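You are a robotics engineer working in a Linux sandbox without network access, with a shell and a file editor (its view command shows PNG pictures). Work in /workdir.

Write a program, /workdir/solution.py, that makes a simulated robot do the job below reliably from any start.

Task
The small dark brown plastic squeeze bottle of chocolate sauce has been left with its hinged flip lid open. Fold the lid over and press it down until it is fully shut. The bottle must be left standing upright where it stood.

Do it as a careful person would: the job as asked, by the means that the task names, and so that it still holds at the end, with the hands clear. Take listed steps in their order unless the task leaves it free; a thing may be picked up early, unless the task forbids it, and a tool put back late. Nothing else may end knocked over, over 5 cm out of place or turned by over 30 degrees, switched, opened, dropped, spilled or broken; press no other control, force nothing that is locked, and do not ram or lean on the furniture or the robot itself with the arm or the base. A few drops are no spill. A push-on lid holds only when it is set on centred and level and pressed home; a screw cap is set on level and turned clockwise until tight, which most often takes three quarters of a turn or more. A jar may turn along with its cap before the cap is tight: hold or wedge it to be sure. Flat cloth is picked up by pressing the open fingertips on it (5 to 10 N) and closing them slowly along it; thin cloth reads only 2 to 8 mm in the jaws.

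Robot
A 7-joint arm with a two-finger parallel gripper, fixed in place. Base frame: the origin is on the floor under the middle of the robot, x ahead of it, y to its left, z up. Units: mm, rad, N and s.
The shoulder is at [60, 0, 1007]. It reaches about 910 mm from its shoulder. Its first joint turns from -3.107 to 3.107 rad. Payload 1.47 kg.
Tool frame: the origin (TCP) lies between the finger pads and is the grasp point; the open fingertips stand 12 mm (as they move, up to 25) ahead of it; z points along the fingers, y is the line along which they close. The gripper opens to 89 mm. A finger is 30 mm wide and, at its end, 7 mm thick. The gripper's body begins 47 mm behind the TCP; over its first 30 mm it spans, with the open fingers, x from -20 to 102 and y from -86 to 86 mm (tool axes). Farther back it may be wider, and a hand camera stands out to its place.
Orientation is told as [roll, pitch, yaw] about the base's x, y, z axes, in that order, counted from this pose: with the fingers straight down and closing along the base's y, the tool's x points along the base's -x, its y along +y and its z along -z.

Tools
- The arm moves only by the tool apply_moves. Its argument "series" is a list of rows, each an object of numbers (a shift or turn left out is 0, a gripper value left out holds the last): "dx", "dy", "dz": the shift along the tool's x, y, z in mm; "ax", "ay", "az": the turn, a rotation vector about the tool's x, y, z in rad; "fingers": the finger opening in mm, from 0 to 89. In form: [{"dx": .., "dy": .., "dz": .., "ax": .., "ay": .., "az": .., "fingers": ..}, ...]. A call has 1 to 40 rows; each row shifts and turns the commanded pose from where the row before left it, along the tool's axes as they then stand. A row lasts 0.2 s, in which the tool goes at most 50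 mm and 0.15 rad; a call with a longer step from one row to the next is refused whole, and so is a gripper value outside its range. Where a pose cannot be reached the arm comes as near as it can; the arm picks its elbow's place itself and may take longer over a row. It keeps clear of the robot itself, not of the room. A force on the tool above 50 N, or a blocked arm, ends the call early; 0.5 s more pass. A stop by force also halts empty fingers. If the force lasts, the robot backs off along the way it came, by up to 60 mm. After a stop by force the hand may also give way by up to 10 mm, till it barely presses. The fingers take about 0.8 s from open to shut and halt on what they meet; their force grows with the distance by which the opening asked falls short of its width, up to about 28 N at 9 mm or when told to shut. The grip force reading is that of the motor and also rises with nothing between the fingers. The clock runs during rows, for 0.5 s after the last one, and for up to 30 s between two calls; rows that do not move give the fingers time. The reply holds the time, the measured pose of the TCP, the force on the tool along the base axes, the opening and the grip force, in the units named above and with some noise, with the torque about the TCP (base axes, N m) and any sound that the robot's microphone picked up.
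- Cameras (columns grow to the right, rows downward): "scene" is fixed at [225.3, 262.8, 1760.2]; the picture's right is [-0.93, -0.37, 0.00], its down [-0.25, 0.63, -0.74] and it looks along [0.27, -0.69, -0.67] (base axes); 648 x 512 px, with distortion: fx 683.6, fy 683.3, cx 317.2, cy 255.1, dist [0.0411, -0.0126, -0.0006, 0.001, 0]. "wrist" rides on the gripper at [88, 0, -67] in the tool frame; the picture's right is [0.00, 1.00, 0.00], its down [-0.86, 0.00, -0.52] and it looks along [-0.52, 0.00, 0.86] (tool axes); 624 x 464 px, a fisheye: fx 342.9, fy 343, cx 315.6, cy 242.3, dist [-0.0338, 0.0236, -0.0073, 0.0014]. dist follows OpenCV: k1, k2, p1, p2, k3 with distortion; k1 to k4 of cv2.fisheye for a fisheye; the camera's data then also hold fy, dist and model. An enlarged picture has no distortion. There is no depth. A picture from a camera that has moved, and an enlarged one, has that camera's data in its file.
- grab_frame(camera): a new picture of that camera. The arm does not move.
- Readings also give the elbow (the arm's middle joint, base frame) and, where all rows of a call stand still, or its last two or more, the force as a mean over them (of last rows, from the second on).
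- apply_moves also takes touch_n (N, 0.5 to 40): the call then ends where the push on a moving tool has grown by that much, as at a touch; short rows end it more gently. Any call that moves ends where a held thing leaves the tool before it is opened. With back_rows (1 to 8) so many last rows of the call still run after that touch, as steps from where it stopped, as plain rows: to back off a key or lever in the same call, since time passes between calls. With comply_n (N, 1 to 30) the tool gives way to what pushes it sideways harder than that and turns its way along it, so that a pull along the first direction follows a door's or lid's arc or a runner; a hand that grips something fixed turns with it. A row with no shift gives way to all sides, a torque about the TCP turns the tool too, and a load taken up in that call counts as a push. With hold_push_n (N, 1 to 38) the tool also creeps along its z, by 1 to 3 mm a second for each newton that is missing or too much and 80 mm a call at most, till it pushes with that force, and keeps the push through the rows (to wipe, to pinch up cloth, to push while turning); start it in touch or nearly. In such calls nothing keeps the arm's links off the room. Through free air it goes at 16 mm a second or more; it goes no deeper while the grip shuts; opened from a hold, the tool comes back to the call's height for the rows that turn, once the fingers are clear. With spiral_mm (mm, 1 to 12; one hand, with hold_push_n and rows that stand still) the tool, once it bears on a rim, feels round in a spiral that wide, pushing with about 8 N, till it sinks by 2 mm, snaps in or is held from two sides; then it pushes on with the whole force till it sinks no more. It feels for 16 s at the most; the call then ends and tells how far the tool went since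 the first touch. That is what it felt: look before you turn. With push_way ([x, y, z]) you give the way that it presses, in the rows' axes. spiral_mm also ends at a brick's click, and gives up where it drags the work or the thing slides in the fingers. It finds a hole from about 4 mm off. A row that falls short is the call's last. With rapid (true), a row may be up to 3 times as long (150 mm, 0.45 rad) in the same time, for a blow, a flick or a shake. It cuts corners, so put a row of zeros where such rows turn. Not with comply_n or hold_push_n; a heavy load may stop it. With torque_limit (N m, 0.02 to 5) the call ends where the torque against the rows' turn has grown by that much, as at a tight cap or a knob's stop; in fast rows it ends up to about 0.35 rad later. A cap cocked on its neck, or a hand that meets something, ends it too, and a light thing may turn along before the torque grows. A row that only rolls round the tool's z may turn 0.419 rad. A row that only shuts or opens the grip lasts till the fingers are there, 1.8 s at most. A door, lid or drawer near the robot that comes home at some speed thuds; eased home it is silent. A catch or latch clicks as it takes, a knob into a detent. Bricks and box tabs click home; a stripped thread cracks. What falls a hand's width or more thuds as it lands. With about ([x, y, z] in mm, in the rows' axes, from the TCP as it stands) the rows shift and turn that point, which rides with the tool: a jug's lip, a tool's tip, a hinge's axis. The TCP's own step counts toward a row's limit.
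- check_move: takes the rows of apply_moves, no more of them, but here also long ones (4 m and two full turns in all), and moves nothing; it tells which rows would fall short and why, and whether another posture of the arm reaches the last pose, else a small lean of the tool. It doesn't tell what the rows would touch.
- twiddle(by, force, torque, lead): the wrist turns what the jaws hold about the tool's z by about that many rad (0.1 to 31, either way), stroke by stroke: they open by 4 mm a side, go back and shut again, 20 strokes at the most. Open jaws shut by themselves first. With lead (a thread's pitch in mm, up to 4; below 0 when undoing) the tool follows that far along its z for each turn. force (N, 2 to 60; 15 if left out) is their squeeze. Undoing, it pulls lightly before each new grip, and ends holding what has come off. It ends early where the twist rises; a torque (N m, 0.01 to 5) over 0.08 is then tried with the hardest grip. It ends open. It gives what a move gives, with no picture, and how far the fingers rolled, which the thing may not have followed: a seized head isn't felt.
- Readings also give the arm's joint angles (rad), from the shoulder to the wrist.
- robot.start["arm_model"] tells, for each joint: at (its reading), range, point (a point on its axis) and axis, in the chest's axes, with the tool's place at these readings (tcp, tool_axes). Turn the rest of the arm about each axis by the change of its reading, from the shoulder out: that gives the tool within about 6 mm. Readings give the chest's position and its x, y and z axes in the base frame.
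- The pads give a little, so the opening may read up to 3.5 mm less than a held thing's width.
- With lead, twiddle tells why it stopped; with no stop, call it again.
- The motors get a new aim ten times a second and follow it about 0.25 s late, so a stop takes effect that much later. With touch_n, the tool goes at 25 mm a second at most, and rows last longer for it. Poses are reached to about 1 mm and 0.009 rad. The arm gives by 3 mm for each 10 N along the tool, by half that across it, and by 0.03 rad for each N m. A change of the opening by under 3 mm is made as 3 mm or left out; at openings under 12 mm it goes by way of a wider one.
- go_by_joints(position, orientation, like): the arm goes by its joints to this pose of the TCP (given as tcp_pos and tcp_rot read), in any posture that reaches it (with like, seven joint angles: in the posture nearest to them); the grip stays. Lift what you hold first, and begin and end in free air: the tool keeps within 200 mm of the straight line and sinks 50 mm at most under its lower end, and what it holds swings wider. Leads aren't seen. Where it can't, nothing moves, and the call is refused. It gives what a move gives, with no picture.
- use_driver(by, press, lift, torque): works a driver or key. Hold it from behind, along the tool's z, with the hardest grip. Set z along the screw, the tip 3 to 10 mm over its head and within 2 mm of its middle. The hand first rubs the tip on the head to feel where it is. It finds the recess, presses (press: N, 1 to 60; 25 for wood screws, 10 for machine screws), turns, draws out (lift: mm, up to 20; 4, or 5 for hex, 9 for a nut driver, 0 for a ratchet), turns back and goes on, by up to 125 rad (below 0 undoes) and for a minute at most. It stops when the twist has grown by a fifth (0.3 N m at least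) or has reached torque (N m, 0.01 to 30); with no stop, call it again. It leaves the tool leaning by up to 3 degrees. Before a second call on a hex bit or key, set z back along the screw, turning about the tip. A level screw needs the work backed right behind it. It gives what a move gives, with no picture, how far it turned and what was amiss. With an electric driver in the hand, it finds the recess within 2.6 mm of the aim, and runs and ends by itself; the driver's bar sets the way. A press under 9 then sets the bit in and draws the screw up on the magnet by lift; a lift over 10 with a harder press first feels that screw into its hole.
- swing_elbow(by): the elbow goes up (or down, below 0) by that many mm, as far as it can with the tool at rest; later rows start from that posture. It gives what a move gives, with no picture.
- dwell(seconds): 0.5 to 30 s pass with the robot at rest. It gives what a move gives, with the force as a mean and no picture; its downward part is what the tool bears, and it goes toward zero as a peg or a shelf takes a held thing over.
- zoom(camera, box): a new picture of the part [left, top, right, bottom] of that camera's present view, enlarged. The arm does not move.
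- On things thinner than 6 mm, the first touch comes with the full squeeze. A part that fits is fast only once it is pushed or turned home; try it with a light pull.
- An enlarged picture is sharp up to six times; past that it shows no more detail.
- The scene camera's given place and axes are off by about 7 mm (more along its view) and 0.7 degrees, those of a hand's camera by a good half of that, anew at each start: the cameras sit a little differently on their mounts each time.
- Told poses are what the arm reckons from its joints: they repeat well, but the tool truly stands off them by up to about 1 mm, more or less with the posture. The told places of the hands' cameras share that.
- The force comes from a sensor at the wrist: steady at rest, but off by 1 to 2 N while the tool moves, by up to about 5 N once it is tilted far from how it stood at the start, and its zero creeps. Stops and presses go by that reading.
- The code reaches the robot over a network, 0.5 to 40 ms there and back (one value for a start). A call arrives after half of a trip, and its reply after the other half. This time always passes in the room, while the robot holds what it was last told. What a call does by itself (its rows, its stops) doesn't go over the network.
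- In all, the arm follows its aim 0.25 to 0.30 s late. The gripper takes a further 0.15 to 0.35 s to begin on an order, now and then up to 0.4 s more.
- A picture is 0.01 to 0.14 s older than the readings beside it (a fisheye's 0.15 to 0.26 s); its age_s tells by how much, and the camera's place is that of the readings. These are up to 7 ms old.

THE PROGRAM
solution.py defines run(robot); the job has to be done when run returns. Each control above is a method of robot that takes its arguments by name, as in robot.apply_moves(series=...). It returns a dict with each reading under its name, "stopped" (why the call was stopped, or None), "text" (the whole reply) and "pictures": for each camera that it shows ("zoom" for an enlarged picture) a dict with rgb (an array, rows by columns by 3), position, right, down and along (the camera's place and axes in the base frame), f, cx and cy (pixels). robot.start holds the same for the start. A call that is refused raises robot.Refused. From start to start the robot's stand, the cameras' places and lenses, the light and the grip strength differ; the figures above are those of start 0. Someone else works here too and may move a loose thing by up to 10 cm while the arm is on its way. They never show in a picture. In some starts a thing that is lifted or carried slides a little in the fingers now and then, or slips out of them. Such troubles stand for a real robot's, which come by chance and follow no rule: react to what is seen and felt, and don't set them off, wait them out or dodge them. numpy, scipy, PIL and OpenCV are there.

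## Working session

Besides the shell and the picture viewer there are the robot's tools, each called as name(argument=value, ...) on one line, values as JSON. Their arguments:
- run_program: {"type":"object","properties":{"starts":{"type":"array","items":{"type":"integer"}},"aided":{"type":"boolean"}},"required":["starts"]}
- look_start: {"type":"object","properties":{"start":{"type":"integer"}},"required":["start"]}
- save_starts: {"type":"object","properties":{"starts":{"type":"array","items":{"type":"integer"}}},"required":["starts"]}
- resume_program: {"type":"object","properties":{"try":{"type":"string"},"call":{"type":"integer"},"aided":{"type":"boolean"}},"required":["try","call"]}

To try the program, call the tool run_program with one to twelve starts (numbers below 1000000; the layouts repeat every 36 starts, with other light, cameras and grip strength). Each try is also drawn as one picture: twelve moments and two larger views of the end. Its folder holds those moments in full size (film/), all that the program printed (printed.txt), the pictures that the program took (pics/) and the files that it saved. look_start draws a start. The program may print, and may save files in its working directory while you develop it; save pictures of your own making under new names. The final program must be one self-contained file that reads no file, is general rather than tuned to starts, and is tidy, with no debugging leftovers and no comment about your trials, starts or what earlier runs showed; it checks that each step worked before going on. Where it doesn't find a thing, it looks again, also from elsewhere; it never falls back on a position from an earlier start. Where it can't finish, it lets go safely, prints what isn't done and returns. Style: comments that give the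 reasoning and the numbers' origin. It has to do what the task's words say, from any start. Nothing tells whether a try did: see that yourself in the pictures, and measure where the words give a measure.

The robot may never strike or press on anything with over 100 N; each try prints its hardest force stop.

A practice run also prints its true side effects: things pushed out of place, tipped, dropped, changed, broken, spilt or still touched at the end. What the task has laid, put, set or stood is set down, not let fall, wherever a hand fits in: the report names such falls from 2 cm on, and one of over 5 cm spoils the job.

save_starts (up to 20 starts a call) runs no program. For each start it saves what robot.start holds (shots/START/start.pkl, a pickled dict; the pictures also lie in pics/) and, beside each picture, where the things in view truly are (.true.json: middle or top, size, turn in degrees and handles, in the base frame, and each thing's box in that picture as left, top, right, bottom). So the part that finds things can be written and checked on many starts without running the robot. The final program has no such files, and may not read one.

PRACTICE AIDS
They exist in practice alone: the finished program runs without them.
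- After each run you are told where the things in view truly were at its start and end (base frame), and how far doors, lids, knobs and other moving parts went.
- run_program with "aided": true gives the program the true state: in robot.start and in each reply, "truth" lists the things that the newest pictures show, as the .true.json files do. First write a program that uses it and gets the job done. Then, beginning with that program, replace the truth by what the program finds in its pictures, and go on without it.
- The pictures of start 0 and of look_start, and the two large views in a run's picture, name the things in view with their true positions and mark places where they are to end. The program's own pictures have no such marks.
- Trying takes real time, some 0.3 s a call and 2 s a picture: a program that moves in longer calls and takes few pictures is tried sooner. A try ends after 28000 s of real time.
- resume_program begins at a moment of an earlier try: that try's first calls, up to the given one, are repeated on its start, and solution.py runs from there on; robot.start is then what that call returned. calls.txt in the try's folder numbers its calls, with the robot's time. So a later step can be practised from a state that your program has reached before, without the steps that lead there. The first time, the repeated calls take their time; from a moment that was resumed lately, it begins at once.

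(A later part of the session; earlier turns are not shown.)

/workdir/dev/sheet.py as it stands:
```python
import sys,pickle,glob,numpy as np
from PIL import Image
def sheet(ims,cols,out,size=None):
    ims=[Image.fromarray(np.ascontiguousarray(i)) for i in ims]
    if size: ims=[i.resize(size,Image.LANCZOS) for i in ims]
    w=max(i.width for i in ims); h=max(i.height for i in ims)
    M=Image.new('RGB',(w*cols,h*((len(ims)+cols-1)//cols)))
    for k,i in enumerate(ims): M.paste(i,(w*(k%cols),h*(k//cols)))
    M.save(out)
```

View /workdir/pics/a.png

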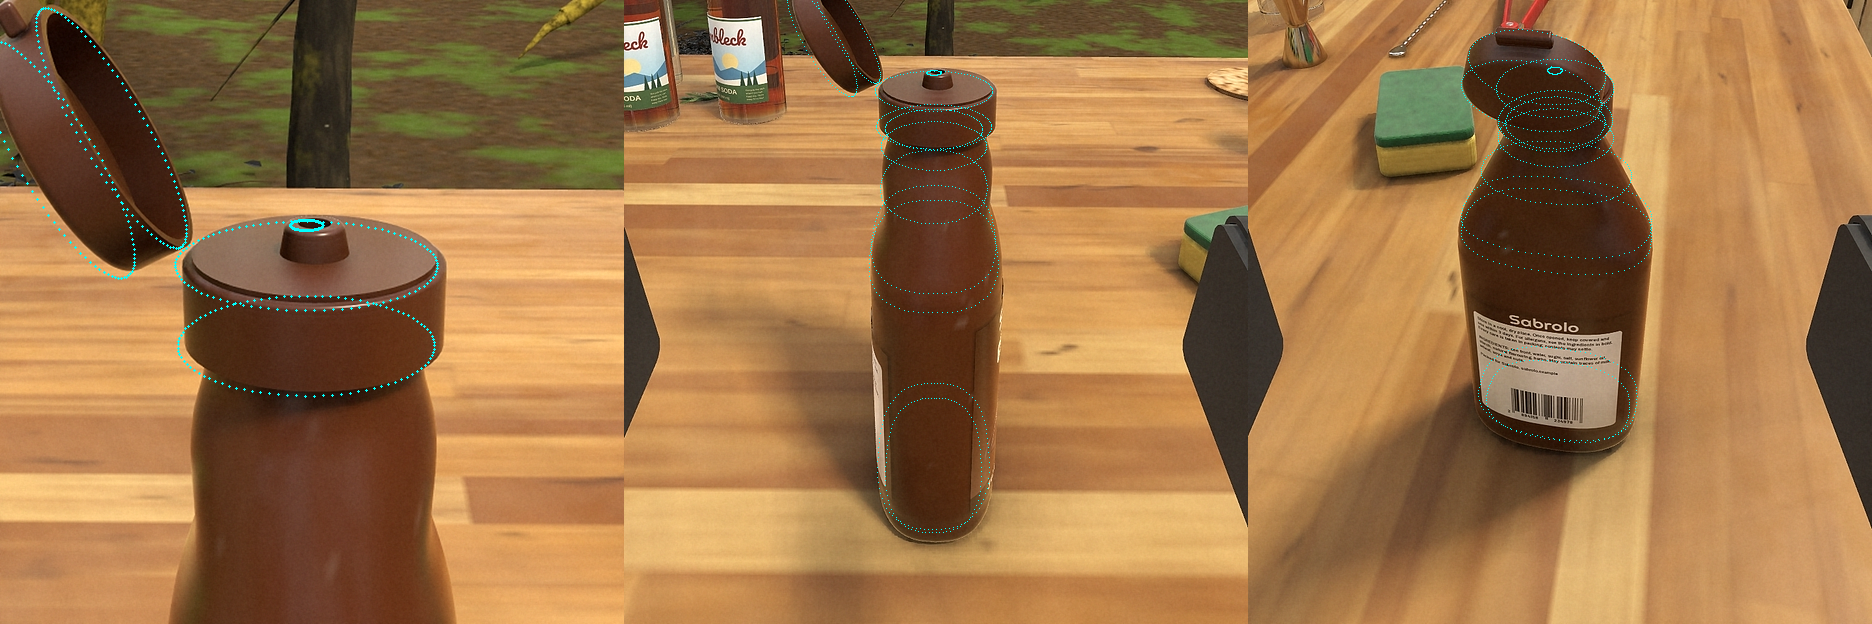

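```bash
cd /workdir; cat > dev/vision.py <<'EOF'
import itertools
from typing import NamedTuple

import cv2
import numpy as np
from numpy.lib.stride_tricks import sliding_window_view
from scipy.ndimage import map_coordinates, maximum_filter
from scipy.spatial.transform import Rotation

UP = np.array([0.0, 0.0, 1.0])

# --- The bottle -----------------------------------------------------------
# Sizes in mm, measured from enlarged pictures of it. Its own frame lies in the
# middle of the cap's top, with x along the hinge, y toward the hinge and z up.
CAP_RADIUS = 19.0
CAP_HEIGHT = 13.0
HINGE = np.array([0.0, 19.3, 1.0])
LID_LENGTH = 2 * CAP_RADIUS
LID_DEPTH = 8.8


def ring(half_x, half_y, z, squareness=2.0):
    """Points round a level cross-section: an ellipse, or a squarer oval."""
    angles = np.linspace(0, 2 * np.pi, 48, endpoint=False)
    cos, sin = np.cos(angles), np.sin(angles)
    reach = (abs(cos) ** squareness + abs(sin) ** squareness) ** (-1 / squareness)
    return np.column_stack([half_x * cos * reach, half_y * sin * reach, np.full(len(angles), z)])


# Convex parts from the top down, which is also the order in which they hide
# each other from above: lid (given shut), cap, neck, body.
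PARTS = [
    np.vstack([ring(CAP_RADIUS, CAP_RADIUS, 0.5), ring(CAP_RADIUS, CAP_RADIUS, HINGE[2] + LID_DEPTH)]),
    np.vstack([ring(CAP_RADIUS, CAP_RADIUS, -0.7), ring(CAP_RADIUS, CAP_RADIUS, -CAP_HEIGHT)]),
    np.vstack([ring(19, 17.5, -18), ring(27, 18.5, -37, 2.2)]),
    np.vstack([ring(27, 18.5, -37, 2.2), ring(35.5, 22, -56, 2.6), ring(36, 23, -65, 2.6),
               ring(36, 23, -161, 2.6), ring(33, 20, -166, 2.6)]),
]


class Bottle(NamedTuple):
    """The middle of the cap's top, the bearing from there to the hinge, and the lid's angle."""
    x: float
    y: float
    z: float
    bearing: float
    opening: float

    @property
    def top(self):
        return np.array(self[:3])

    @property
    def axes(self):
        cos, sin = np.cos(self.bearing), np.sin(self.bearing)
        return np.array([[sin, cos, 0], [-cos, sin, 0], [0, 0, 1]])

    def place(self, points, on_lid):
        """Base-frame places of points of the model; those on the lid swing with it."""
        cos, sin = np.cos(self.opening), np.sin(self.opening)
        swung = (points - HINGE) @ np.array([[1, 0, 0], [0, cos, -sin], [0, sin, cos]]) + HINGE
        return np.where(np.reshape(on_lid, (-1, 1)), swung, points) @ self.axes.T + self.top


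PAD_HALF_WIDTH = 15.0
PAD_THICKNESS = 7.0
OPEN_TIP = 12.0
MOUNT_SPREAD = np.array([3.0, 3.0, 3.0, 0.006, 0.006, 0.006])


class View:
    """A picture of the wrist camera, with the tool's pose and the camera mount's correction."""

    def __init__(self, picture, tcp, axes, opening, mount):
        self.picture, self.tcp, self.axes, self.opening, self.mount = picture, tcp, axes, opening, mount
        self.colour = cv2.GaussianBlur(picture["rgb"].astype(np.float32), (0, 0), 0.7)
        # Brown plastic and pale wood differ most in green; its logarithm ignores the exposure.
        self.light = np.log(cv2.GaussianBlur(self.colour[..., 1], (0, 0), 1.0) + 12)
        self.camera = np.column_stack([picture[name] for name in ("right", "down", "along")])

    def frame(self, mount=None):
        mount = self.mount if mount is None else mount
        turn = Rotation.from_rotvec(self.axes @ mount[3:]).as_matrix()
        return self.picture["position"] + self.axes @ mount[:3], turn @ self.camera

    def project(self, points, mount=None):
        position, axes = self.frame(mount)
        x, y, z = ((points - position) @ axes).T
        lens = self.picture
        if lens.get("model") == "fisheye":
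            off_axis = np.hypot(x, y) + 1e-9
            angle = np.arctan2(off_axis, z)
            scale = angle * np.polyval([*lens["dist"][3::-1], 1], angle ** 2) / off_axis
        else:
            scale = 1 / z
        return np.column_stack([lens["cx"] + lens["f"] * x * scale,
                                lens["cy"] + lens.get("fy", lens["f"]) * y * scale])

    def point_at_height(self, pixel, z):
        lens = self.picture
        matrix = np.array([[lens["f"], 0, lens["cx"]], [0, lens["fy"], lens["cy"]], [0, 0, 1]])
        flat = cv2.fisheye.undistortPoints(np.array([[pixel]], float), matrix, np.array(lens["dist"][:4], float))
        position, axes = self.frame()
        ray = axes @ [*flat[0, 0], 1]
        return position + ray * (z - position[2]) / min(ray[2], -1e-3)

    def clear_of_fingers(self):
        clear = np.ones(self.light.shape, np.uint8)
        gap = self.opening / 2
        for side in (-1, 1):
            for ys, zs in (((gap - 1, gap + 9), (-40, 14)), ((gap, gap + 15), (-40, -4)), ((gap, 86), (-47, -25))):
                box = np.array(list(itertools.product((-17, 17), side * np.array(ys), zs)))
                corners = self.project(box @ self.axes.T + self.tcp).astype(np.int32)
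                cv2.fillConvexPoly(clear, cv2.convexHull(corners), 0)
        clear[:3] = clear[-3:] = clear[:, :3] = clear[:, -3:] = 0
        return clear
EOF
cat > dev/fing.py <<'EOF'
import sys; sys.path.insert(0,'dev')
from vision import *
from sheet import *
L={e['tag']:e for e in pickle.load(open('runs/007_start1/log.pkl','rb'))}
m=np.load('dev/m1.npy')[:6]
ims=[]
for tag in ('fl','fr'):
    e=L[tag]; v=View(e['pic'],e['pos'],e['axes'],e['width'],m); im=e['pic']['rgb'].copy()
    for side in(-1,1):
        for y in (44.35,44.35+7):
            P=np.array([[15,y*side,-30],[15,y*side,12],[-15,y*side,12],[-15,y*side,-30]])
            cv2.polylines(im,[v.project(P@v.axes.T+v.tcp).astype(np.int32)],False,(0,255,255) if y<45 else (255,0,255),1)
    ims.append(im)
e=L['v0']; v=View(e['pic'],e['pos'],e['axes'],e['width'],m); im=e['pic']['rgb'].copy(); im[v.clear_of_fingers()==0,2]=160; ims.append(im)
sheet(ims,3,'pics/a.png')
EOF
python3 dev/fing.py
```

```text
(no output)
```

View /workdir/pics/a.png

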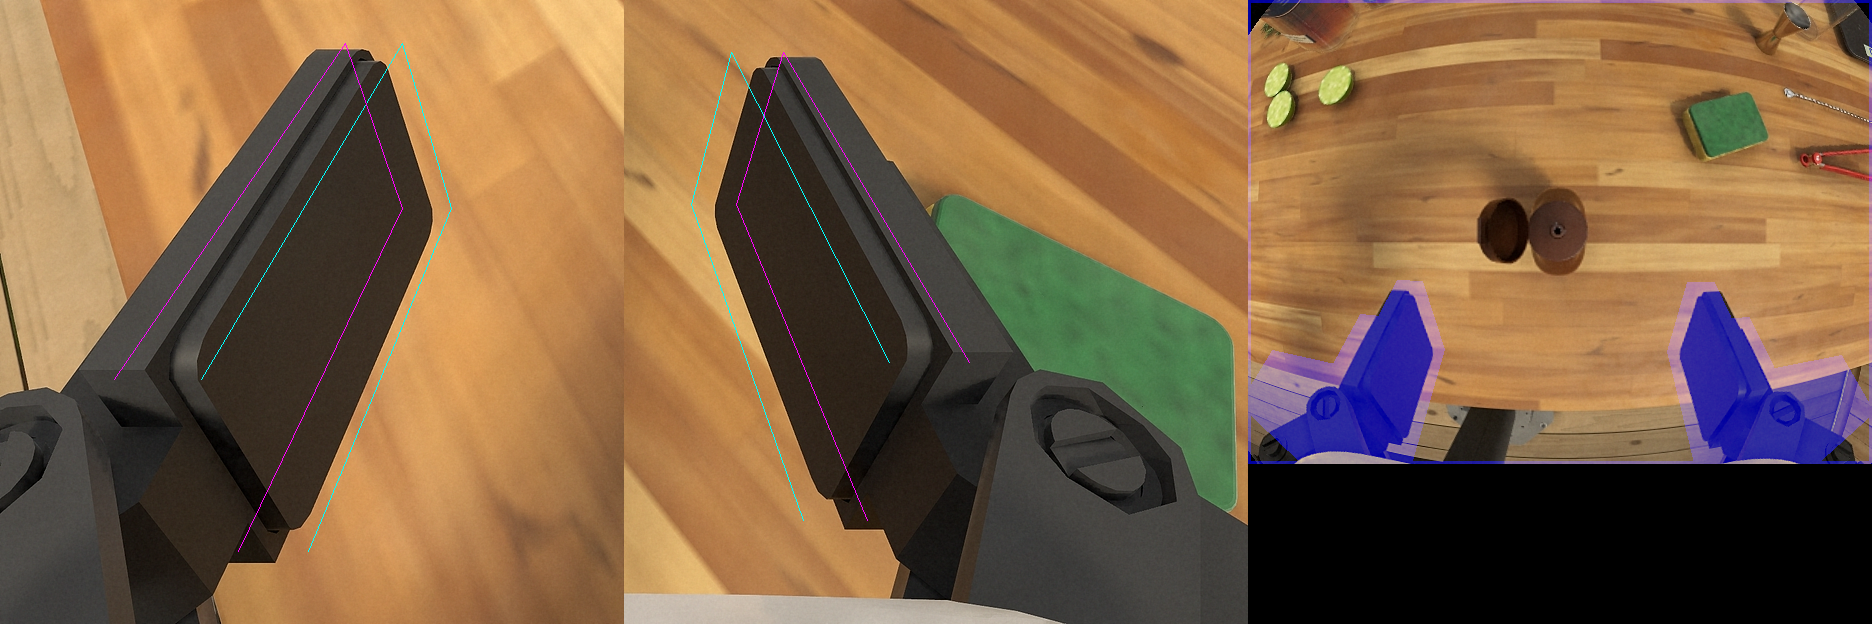

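```bash
cd /workdir; cat >> dev/vision.py <<'EOF'


def sample(image, pixels):
    """Interpolated values of a one-channel image at (column, row) pixels of any shape."""
    return map_coordinates(image, [pixels[..., 1], pixels[..., 0]], order=1, mode="nearest")


class Outline(NamedTuple):
    """Points of the model that lie on a visible edge."""
    points: np.ndarray
    part: np.ndarray
    pixels: np.ndarray
    normals: np.ndarray
    outer: np.ndarray


def outline(view, bottle, spacing=3.0):
    hulls, found = [], []
    for part, points in enumerate(PARTS):
        pixels = view.project(bottle.place(points, part == 0))
        corners = cv2.convexHull(pixels.astype(np.float32), returnPoints=False)[:, 0]
        corners = np.append(corners, corners[0])
        sides = np.diff(pixels[corners], axis=0)
        lengths = np.hypot(*sides.T) + 1e-9
        normals = sides[:, ::-1] * [1, -1] / lengths[:, None]
        ends = np.append(0, np.cumsum(lengths))
        along = np.arange(0, ends[-1], max(spacing, ends[-1] / 200))
        side = np.searchsorted(ends, along, "right") - 1
        share = ((along - ends[side]) / lengths[side])[:, None]
        hulls.append((normals, (normals * pixels[corners[:-1]]).sum(1)))
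        found.append((points[corners[side]] * (1 - share) + points[corners[side + 1]] * share,
                      np.full(len(side), part), pixels[corners[side]] + sides[side] * share, normals[side]))
    points, part, pixels, normals = map(np.concatenate, zip(*found))
    beyond = pixels + 2 * normals
    covered = np.array([(beyond @ normal.T < offset).all(1) for normal, offset in hulls])
    outer = ~covered.any(0)
    keep = outer | ((part == 0) | ((part == 1) & ~covered[0]))
    keep &= sample(view.clear, pixels) > 0
    return Outline(points[keep], part[keep], pixels[keep], normals[keep], outer[keep])


def nearest_edges(view, pixels, normals, outer, reach):
    steps = np.arange(-reach - 1, reach + 1.1, 0.5)
    line = pixels[:, None] + normals[:, None] * steps[:, None]
    colour = np.stack([sample(view.colour[..., channel], line) for channel in range(3)], -1)
    rise = colour[:, 4:] - colour[:, :-4]
    steps = steps[2:-2]
    strength = np.linalg.norm(rise, axis=2)
    strength[outer[:, None] & (rise[..., 1] < 0)] = 0
    relative = strength / (colour[:, 2:-2].sum(2) / 3 + 20)
    best = np.argmax(relative * np.exp(-0.5 * (steps / reach) ** 2), axis=1)
    peak = strength ** 4 * (abs(steps - steps[best, None]) <= 1.5) + 1e-9
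    offsets = (peak * steps).sum(1) / peak.sum(1)
    return offsets, np.clip(relative[np.arange(len(best)), best] / 0.4, 0, 1)


def fit_edges(view, trace, start, prior, spread, reaches):
    values = np.array(start, float)
    for reach in reaches:
        pixels_at, normals, outer = trace(values)
        if len(normals) < 20:
            return values, 0.0
        pixels = pixels_at(values)
        offsets, trust = nearest_edges(view, pixels, normals, outer, reach)
        slopes = np.column_stack([((pixels_at(values + nudge) - pixels) * normals).sum(1) / 1e-3
                                  for nudge in np.diag(spread) * 1e-3])
        step = np.zeros(len(values))
        for _ in range(6):
            weights = trust / (1 + ((offsets - slopes @ step) / max(0.6, reach / 4)) ** 2)
            step = np.linalg.solve(slopes.T * weights @ slopes + np.eye(len(values)),
                                   slopes.T @ (weights * offsets) + (prior - values) / spread)
        values += step * spread
    return values, np.mean(trust * (abs(offsets - slopes @ step) < 1.2))


def refine(view, bottle, spread, reaches=(6, 4, 3, 2, 2), prior=None):
    def trace(values):
        edge = outline(view, Bottle(*values))
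        return (lambda trial: view.project(Bottle(*trial).place(edge.points, edge.part == 0)),
                edge.normals, edge.outer)

    values, support = fit_edges(view, trace, bottle, np.array(prior or bottle), np.array(spread), reaches)
    return Bottle(*values), support


FG = np.array([2.0, 12.0, -15.0, 9.5, 0.0, 0.0, 0.0])
def finger_edges(opening, g=None):
    g = FG if g is None else g
    gap = opening / 2 + g[0]
    lines = [([-11, gap, g[1]], [10, gap, g[1] + g[4]]), ([g[2] + g[5], gap, -22], [g[2], gap, 7]),
             ([15, opening / 2 + g[3], 7], [15, opening / 2 + g[3] + g[6], -8])]
    return lines

def finger_points(opening, g=None):
    pts, out = [], []
    for side in (1, -1):
        for (a, b), away in zip(finger_edges(opening, g), ([0, 0, 1], [-1, 0, 0], [0, 1, 0])):
            p = np.linspace(a, b, 14) * [1, side, 1]
            pts.append(p); out.append((p[-1] - p[0], np.array(away) * [1, side, 1]))
    return np.concatenate(pts), np.repeat([o[0] for o in out], 14, 0), np.repeat([o[1] for o in out], 14, 0)

def fit_mount(view, reaches=(24, 16, 8, 4, 2, 2)):
    points, along, away = (a @ view.axes.T for a in finger_points(view.opening))
    points = points + view.tcp
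    def trace(mount):
        pixels = view.project(points, mount)
        tangents = view.project(points + 0.01 * along, mount) - pixels
        normals = tangents[:, ::-1] * [1, -1] / np.hypot(*tangents.T)[:, None]
        normals *= np.sign(((view.project(points + away, mount) - pixels) * normals).sum(1))[:, None]
        return lambda trial: view.project(points, trial), normals, np.ones(len(points), bool)
    fit_mount.trace = trace
    return fit_edges(view, trace, view.mount, np.zeros(6), MOUNT_SPREAD, reaches)
EOF
sed -i 's/^        self.camera = np.column_stack(\[picture\[name\] for name in ("right", "down", "along")\])/&\n        self.clear = self.clear_of_fingers()/' dev/vision.py
cat > dev/data.py <<'EOF'
import sys; sys.path.insert(0,'dev')
from sheet import *
np.set_printoptions(precision=2,suppress=True,linewidth=170)
def truth(e):
    t=[t for t in e['truth'] if 'pivot' in t][0]; h=t['axis']; b=np.arctan2(-h[0],h[1]); p=np.array(t['pivot'])
    return (*(p-[19*np.cos(b),19*np.sin(b),1]),b,np.radians(t['now']))
def load(pat):
    for d in sorted(glob.glob(pat)):
        yield d.split('start')[-1],{e['tag']:e for e in pickle.load(open(d+'/log.pkl','rb'))}
EOF
cat > dev/t1.py <<'EOF'
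from data import *
from vision import *
E={}
for s,L in load('runs/010_*'):
    row=''
    for tag in ('survey','top','behind'):
        e=L[tag]; v=View(e['pic'],e['pos'],e['axes'],e['width'],np.zeros(6)); m,q=fit_mount(v)
        v=View(e['pic'],e['pos'],e['axes'],e['width'],m); T=Bottle(*truth(e))
        b,qq=refine(v,T,[20,20,20,.3,.3],(12,8,6,4,3,2,2)); d=(np.array(b)-T)*[1,1,1,57.3,57.3]; E.setdefault(tag,[]).append(d)
        row+=f' | {q:.2f} {qq:.2f} {np.round(d,1)}'
    print(s,np.round(m*[1,1,1,57,57,57],1),row)
for k in E: print(k,np.mean(E[k],0),np.std(E[k],0))
EOF
time python3 dev/t1.py
```

```text
0 [-5.7 -1.8 -1.4  0.1 -0.2  0. ]  | 0.65 0.77 [ 1.8 -4.  -0.   0.2 -2.9] | 0.65 0.86 [ 0.6 -1.7 -4.4  0.3 -1.1] | 0.65 0.67 [-1.5 -2.3  0.7 -1.3 -0.8]
10 [ 3.7  3.7  1.  -0.1 -0.  -0.1]  | 0.79 0.72 [ 1.2 -0.9 -1.  -0.6 -5.2] | 0.79 0.80 [ 1.1  0.2 -3.6  0.1 -2.7] | 0.81 0.67 [-0.5 -1.5  0.2 -0.  -1.9]
11 [ 4.1  0.5  0.3 -0.1  0.  -0.1]  | 0.65 0.70 [ 0.3  0.2 -1.3 -1.5 -3.9] | 0.65 0.79 [ 0.  -0.1 -3.9  0.2 -2.1] | 0.62 0.66 [-0.1 -1.1  2.1  0.1 -4.6]
12 [ 9.  -0.4 -4.5 -0.3 -0.   0.1]  | 0.92 0.68 [ 1.3 -1.2 -6.5 -1.1 -2.4] | 0.92 0.79 [ 0.3  0.4 -5.  -0.6 -2.2] | 0.93 0.63 [-0.3 -0.8  0.3 -0.3 -2.6]
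13 [ 2.1  4.1 -3.2 -0.1 -0.1 -0.1]  | 0.63 0.82 [ 0.9 -4.  -2.4  0.3 -3. ] | 0.67 0.82 [-0.1 -0.8 -4.   0.4 -1.6] | 0.67 0.65 [-2.  -1.9 -0.6  0.1 -1.3]
14 [ 6.  -3.   0.9  0.   0.   0.1]  | 0.61 0.76 [ 2.  -3.2 -1.8  0.4 -3.7] | 0.67 0.81 [ 1.4 -0.6 -4.7  0.2 -0.9] | 0.63 0.68 [-0.8 -1.4  0.7 -0.4 -1.1]
4 [-3.4 -1.6 -0.9 -0.1 -0.2  0.1]  | 0.67 0.76 [ 3.2 -3.3 -0.6  1.1 -3.9] | 0.65 0.82 [ 1.8 -0.9 -3.   1.1 -1.2] | 0.67 0.68 [-0.  -1.3  0.8  0.2 -2.6]
5 [ 4.1 -3.5 -3.9  0.2 -0.1 -0. ]  | 0.70 0.77 [-1.2  0.1  1.4 -0.3 -4.6] | 0.77 0.84 [ 0.3  0.2 -3.5 -0.2 -1.4] | 0.74 0.66 [-0.7 -1.   0.2 -0.  -1.6]
6 [-1.1 -4.   0.4  0.1 -0.1  0.1]  | 0.64 0.76 [ 5.6 -2.9 -1.5 -0.1 -3.1] | 0.68 0.83 [ 2.4  0.  -2.5  1.1 -1.9] | 0.65 0.66 [-0.4 -1.2  0.8 -0.1 -2.2]
7 [ 0.9 -2.8 -2.3 -0.1 -0.1  0.1]  | 0.62 0.72 [ 3.7 -2.2 -4.5 -0.7 -3. ] | 0.64 0.87 [ 1.7 -0.7 -1.9  0.4 -2.8] | 0.68 0.68 [-0.1 -0.9  0.9  0.1 -3.2]
8 [ 2.  -0.1 -0.8  0.3 -0.1 -0.2]  | 0.61 0.81 [ 1.5 -1.3 -1.8  0.6 -3.8] | 0.63 0.80 [ 1.5  0.3 -3.3  0.7 -1.5] | 0.61 0.64 [-0.2 -0.5  0.4  0.4 -2.2]
9 [ 5.9 -0.4 -3.5  0.  -0.1 -0.1]  | 0.71 0.73 [-0.4  0.9  0.1 -0.2 -5.1] | 0.83 0.83 [ 0.9  0.  -4.4 -0.3 -1.5] | 0.79 0.65 [-0.5 -0.5 -0.5 -0.  -1.6]
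survey [ 1.66 -1.8  -1.66 -0.17 -3.71] [1.76 1.63 2.02 0.7  0.86]
top [ 0.99 -0.3  -3.69  0.29 -1.73] [0.75 0.6  0.87 0.5  0.57]
behind [-0.6  -1.2   0.49 -0.1  -2.15] [0.58 0.5  0.65 0.41 0.99]
real	0m2.768s
user	0m2.607s
sys	0m0.212s
```

```bash
cd /workdir; ls; ls dev; ls runs | tail -30; cat dev/vision.py
```

```text
dev
pics
runs
shots
solution.py
start0
base.py
collect1.py
data.py
fing.py
geo.py
m1.npy
mont.py
sheet.py
t1.py
vision.py
003_start2
004_start2
005_start2
006_start1
006_start2
006_start3
007_start1
009_start0
010_start0
010_start10
010_start11
010_start12
010_start13
010_start14
010_start4
010_start5
010_start6
010_start7
010_start8
010_start9
011_start7
import itertools
from typing import NamedTuple

import cv2
import numpy as np
from numpy.lib.stride_tricks import sliding_window_view
from scipy.ndimage import map_coordinates, maximum_filter
from scipy.spatial.transform import Rotation

UP = np.array([0.0, 0.0, 1.0])

# --- The bottle -----------------------------------------------------------
# Sizes in mm, measured from enlarged pictures of it. Its own frame lies in the
# middle of the cap's top, with x along the hinge, y toward the hinge and z up.
CAP_RADIUS = 19.0
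CAP_HEIGHT = 13.0
HINGE = np.array([0.0, 19.3, 1.0])
LID_LENGTH = 2 * CAP_RADIUS
LID_DEPTH = 8.8


def ring(half_x, half_y, z, squareness=2.0):
    """Points round a level cross-section: an ellipse, or a squarer oval."""
    angles = np.linspace(0, 2 * np.pi, 48, endpoint=False)
    cos, sin = np.cos(angles), np.sin(angles)
    reach = (abs(cos) ** squareness + abs(sin) ** squareness) ** (-1 / squareness)
    return np.column_stack([half_x * cos * reach, half_y * sin * reach, np.full(len(angles), z)])


# Convex parts from the top down, which is also the order in which they hide
# each other from above: lid (given shut), cap, neck, body.
PARTS = [
    np.vstack([ring(CAP_RADIUS, CAP_RADIUS, 0.5), ring(CAP_RADIUS, CAP_RADIUS, HINGE[2] + LID_DEPTH)]),
    np.vstack([ring(CAP_RADIUS, CAP_RADIUS, -0.7), ring(CAP_RADIUS, CAP_RADIUS, -CAP_HEIGHT)]),
    np.vstack([ring(19, 17.5, -18), ring(27, 18.5, -37, 2.2)]),
    np.vstack([ring(27, 18.5, -37, 2.2), ring(35.5, 22, -56, 2.6), ring(36, 23, -65, 2.6),
               ring(36, 23, -161, 2.6), ring(33, 20, -166, 2.6)]),
]


class Bottle(NamedTuple):
    """The middle of the cap's top, the bearing from there to the hinge, and the lid's angle."""
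    x: float
    y: float
    z: float
    bearing: float
    opening: float

    @property
    def top(self):
        return np.array(self[:3])

    @property
    def axes(self):
        cos, sin = np.cos(self.bearing), np.sin(self.bearing)
        return np.array([[sin, cos, 0], [-cos, sin, 0], [0, 0, 1]])

    def place(self, points, on_lid):
        """Base-frame places of points of the model; those on the lid swing with it."""
        cos, sin = np.cos(self.opening), np.sin(self.opening)
        swung = (points - HINGE) @ np.array([[1, 0, 0], [0, cos, -sin], [0, sin, cos]]) + HINGE
        return np.where(np.reshape(on_lid, (-1, 1)), swung, points) @ self.axes.T + self.top


PAD_HALF_WIDTH = 15.0
PAD_THICKNESS = 7.0
OPEN_TIP = 12.0
MOUNT_SPREAD = np.array([3.0, 3.0, 3.0, 0.006, 0.006, 0.006])


class View:
    """A picture of the wrist camera, with the tool's pose and the camera mount's correction."""

    def __init__(self, picture, tcp, axes, opening, mount):
        self.picture, self.tcp, self.axes, self.opening, self.mount = picture, tcp, axes, opening, mount
        self.colour = cv2.GaussianBlur(picture["rgb"].astype(np.float32), (0, 0), 0.7)
        # Brown plastic and pale wood differ most in green; its logarithm ignores the exposure.
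        self.light = np.log(cv2.GaussianBlur(self.colour[..., 1], (0, 0), 1.0) + 12)
        self.camera = np.column_stack([picture[name] for name in ("right", "down", "along")])
        self.clear = self.clear_of_fingers()

    def frame(self, mount=None):
        mount = self.mount if mount is None else mount
        turn = Rotation.from_rotvec(self.axes @ mount[3:]).as_matrix()
        return self.picture["position"] + self.axes @ mount[:3], turn @ self.camera

    def project(self, points, mount=None):
        position, axes = self.frame(mount)
        x, y, z = ((points - position) @ axes).T
        lens = self.picture
        if lens.get("model") == "fisheye":
            off_axis = np.hypot(x, y) + 1e-9
            angle = np.arctan2(off_axis, z)
            scale = angle * np.polyval([*lens["dist"][3::-1], 1], angle ** 2) / off_axis
        else:
            scale = 1 / z
        return np.column_stack([lens["cx"] + lens["f"] * x * scale,
                                lens["cy"] + lens.get("fy", lens["f"]) * y * scale])

    def point_at_height(self, pixel, z):
        lens = self.picture
        matrix = np.array([[lens["f"], 0, lens["cx"]], [0, lens["fy"], lens["cy"]], [0, 0, 1]])
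        flat = cv2.fisheye.undistortPoints(np.array([[pixel]], float), matrix, np.array(lens["dist"][:4], float))
        position, axes = self.frame()
        ray = axes @ [*flat[0, 0], 1]
        return position + ray * (z - position[2]) / min(ray[2], -1e-3)

    def clear_of_fingers(self):
        clear = np.ones(self.light.shape, np.uint8)
        gap = self.opening / 2
        for side in (-1, 1):
            for ys, zs in (((gap - 1, gap + 9), (-40, 14)), ((gap, gap + 15), (-40, -4)), ((gap, 86), (-47, -25))):
                box = np.array(list(itertools.product((-17, 17), side * np.array(ys), zs)))
                corners = self.project(box @ self.axes.T + self.tcp).astype(np.int32)
                cv2.fillConvexPoly(clear, cv2.convexHull(corners), 0)
        clear[:3] = clear[-3:] = clear[:, :3] = clear[:, -3:] = 0
        return clear


def sample(image, pixels):
    """Interpolated values of a one-channel image at (column, row) pixels of any shape."""
    return map_coordinates(image, [pixels[..., 1], pixels[..., 0]], order=1, mode="nearest")


class Outline(NamedTuple):
    """Points of the model that lie on a visible edge."""
    points: np.ndarray
    part: np.ndarray
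    pixels: np.ndarray
    normals: np.ndarray
    outer: np.ndarray


def outline(view, bottle, spacing=3.0):
    hulls, found = [], []
    for part, points in enumerate(PARTS):
        pixels = view.project(bottle.place(points, part == 0))
        corners = cv2.convexHull(pixels.astype(np.float32), returnPoints=False)[:, 0]
        corners = np.append(corners, corners[0])
        sides = np.diff(pixels[corners], axis=0)
        lengths = np.hypot(*sides.T) + 1e-9
        normals = sides[:, ::-1] * [1, -1] / lengths[:, None]
        ends = np.append(0, np.cumsum(lengths))
        along = np.arange(0, ends[-1], max(spacing, ends[-1] / 200))
        side = np.searchsorted(ends, along, "right") - 1
        share = ((along - ends[side]) / lengths[side])[:, None]
        hulls.append((normals, (normals * pixels[corners[:-1]]).sum(1)))
        found.append((points[corners[side]] * (1 - share) + points[corners[side + 1]] * share,
                      np.full(len(side), part), pixels[corners[side]] + sides[side] * share, normals[side]))
    points, part, pixels, normals = map(np.concatenate, zip(*found))
    beyond = pixels + 2 * normals
    covered = np.array([(beyond @ normal.T < offset).all(1) for normal, offset in hulls])
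    outer = ~covered.any(0)
    keep = outer | ((part == 0) | ((part == 1) & ~covered[0]))
    keep &= sample(view.clear, pixels) > 0
    return Outline(points[keep], part[keep], pixels[keep], normals[keep], outer[keep])


def nearest_edges(view, pixels, normals, outer, reach):
    steps = np.arange(-reach - 1, reach + 1.1, 0.5)
    line = pixels[:, None] + normals[:, None] * steps[:, None]
    colour = np.stack([sample(view.colour[..., channel], line) for channel in range(3)], -1)
    rise = colour[:, 4:] - colour[:, :-4]
    steps = steps[2:-2]
    strength = np.linalg.norm(rise, axis=2)
    strength[outer[:, None] & (rise[..., 1] < 0)] = 0
    relative = strength / (colour[:, 2:-2].sum(2) / 3 + 20)
    best = np.argmax(relative * np.exp(-0.5 * (steps / reach) ** 2), axis=1)
    peak = strength ** 4 * (abs(steps - steps[best, None]) <= 1.5) + 1e-9
    offsets = (peak * steps).sum(1) / peak.sum(1)
    return offsets, np.clip(relative[np.arange(len(best)), best] / 0.4, 0, 1)


def fit_edges(view, trace, start, prior, spread, reaches):
    values = np.array(start, float)
    for reach in reaches:
        pixels_at, normals, outer = trace(values)
        if len(normals) < 20:
            return values, 0.0
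        pixels = pixels_at(values)
        offsets, trust = nearest_edges(view, pixels, normals, outer, reach)
        slopes = np.column_stack([((pixels_at(values + nudge) - pixels) * normals).sum(1) / 1e-3
                                  for nudge in np.diag(spread) * 1e-3])
        step = np.zeros(len(values))
        for _ in range(6):
            weights = trust / (1 + ((offsets - slopes @ step) / max(0.6, reach / 4)) ** 2)
            step = np.linalg.solve(slopes.T * weights @ slopes + np.eye(len(values)),
                                   slopes.T @ (weights * offsets) + (prior - values) / spread)
        values += step * spread
    return values, np.mean(trust * (abs(offsets - slopes @ step) < 1.2))


def refine(view, bottle, spread, reaches=(6, 4, 3, 2, 2), prior=None):
    def trace(values):
        edge = outline(view, Bottle(*values))
        return (lambda trial: view.project(Bottle(*trial).place(edge.points, edge.part == 0)),
                edge.normals, edge.outer)

    values, support = fit_edges(view, trace, bottle, np.array(prior or bottle), np.array(spread), reaches)
    return Bottle(*values), support


FG = np.array([2.0, 12.0, -15.0, 9.5, 0.0, 0.0, 0.0])
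def finger_edges(opening, g=None):
    g = FG if g is None else g
    gap = opening / 2 + g[0]
    lines = [([-11, gap, g[1]], [10, gap, g[1] + g[4]]), ([g[2] + g[5], gap, -22], [g[2], gap, 7]),
             ([15, opening / 2 + g[3], 7], [15, opening / 2 + g[3] + g[6], -8])]
    return lines

def finger_points(opening, g=None):
    pts, out = [], []
    for side in (1, -1):
        for (a, b), away in zip(finger_edges(opening, g), ([0, 0, 1], [-1, 0, 0], [0, 1, 0])):
            p = np.linspace(a, b, 14) * [1, side, 1]
            pts.append(p); out.append((p[-1] - p[0], np.array(away) * [1, side, 1]))
    return np.concatenate(pts), np.repeat([o[0] for o in out], 14, 0), np.repeat([o[1] for o in out], 14, 0)

def fit_mount(view, reaches=(24, 16, 8, 4, 2, 2)):
    points, along, away = (a @ view.axes.T for a in finger_points(view.opening))
    points = points + view.tcp
    def trace(mount):
        pixels = view.project(points, mount)
        tangents = view.project(points + 0.01 * along, mount) - pixels
        normals = tangents[:, ::-1] * [1, -1] / np.hypot(*tangents.T)[:, None]
        normals *= np.sign(((view.project(points + away, mount) - pixels) * normals).sum(1))[:, None]
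        return lambda trial: view.project(points, trial), normals, np.ones(len(points), bool)
    fit_mount.trace = trace
    return fit_edges(view, trace, view.mount, np.zeros(6), MOUNT_SPREAD, reaches)
```

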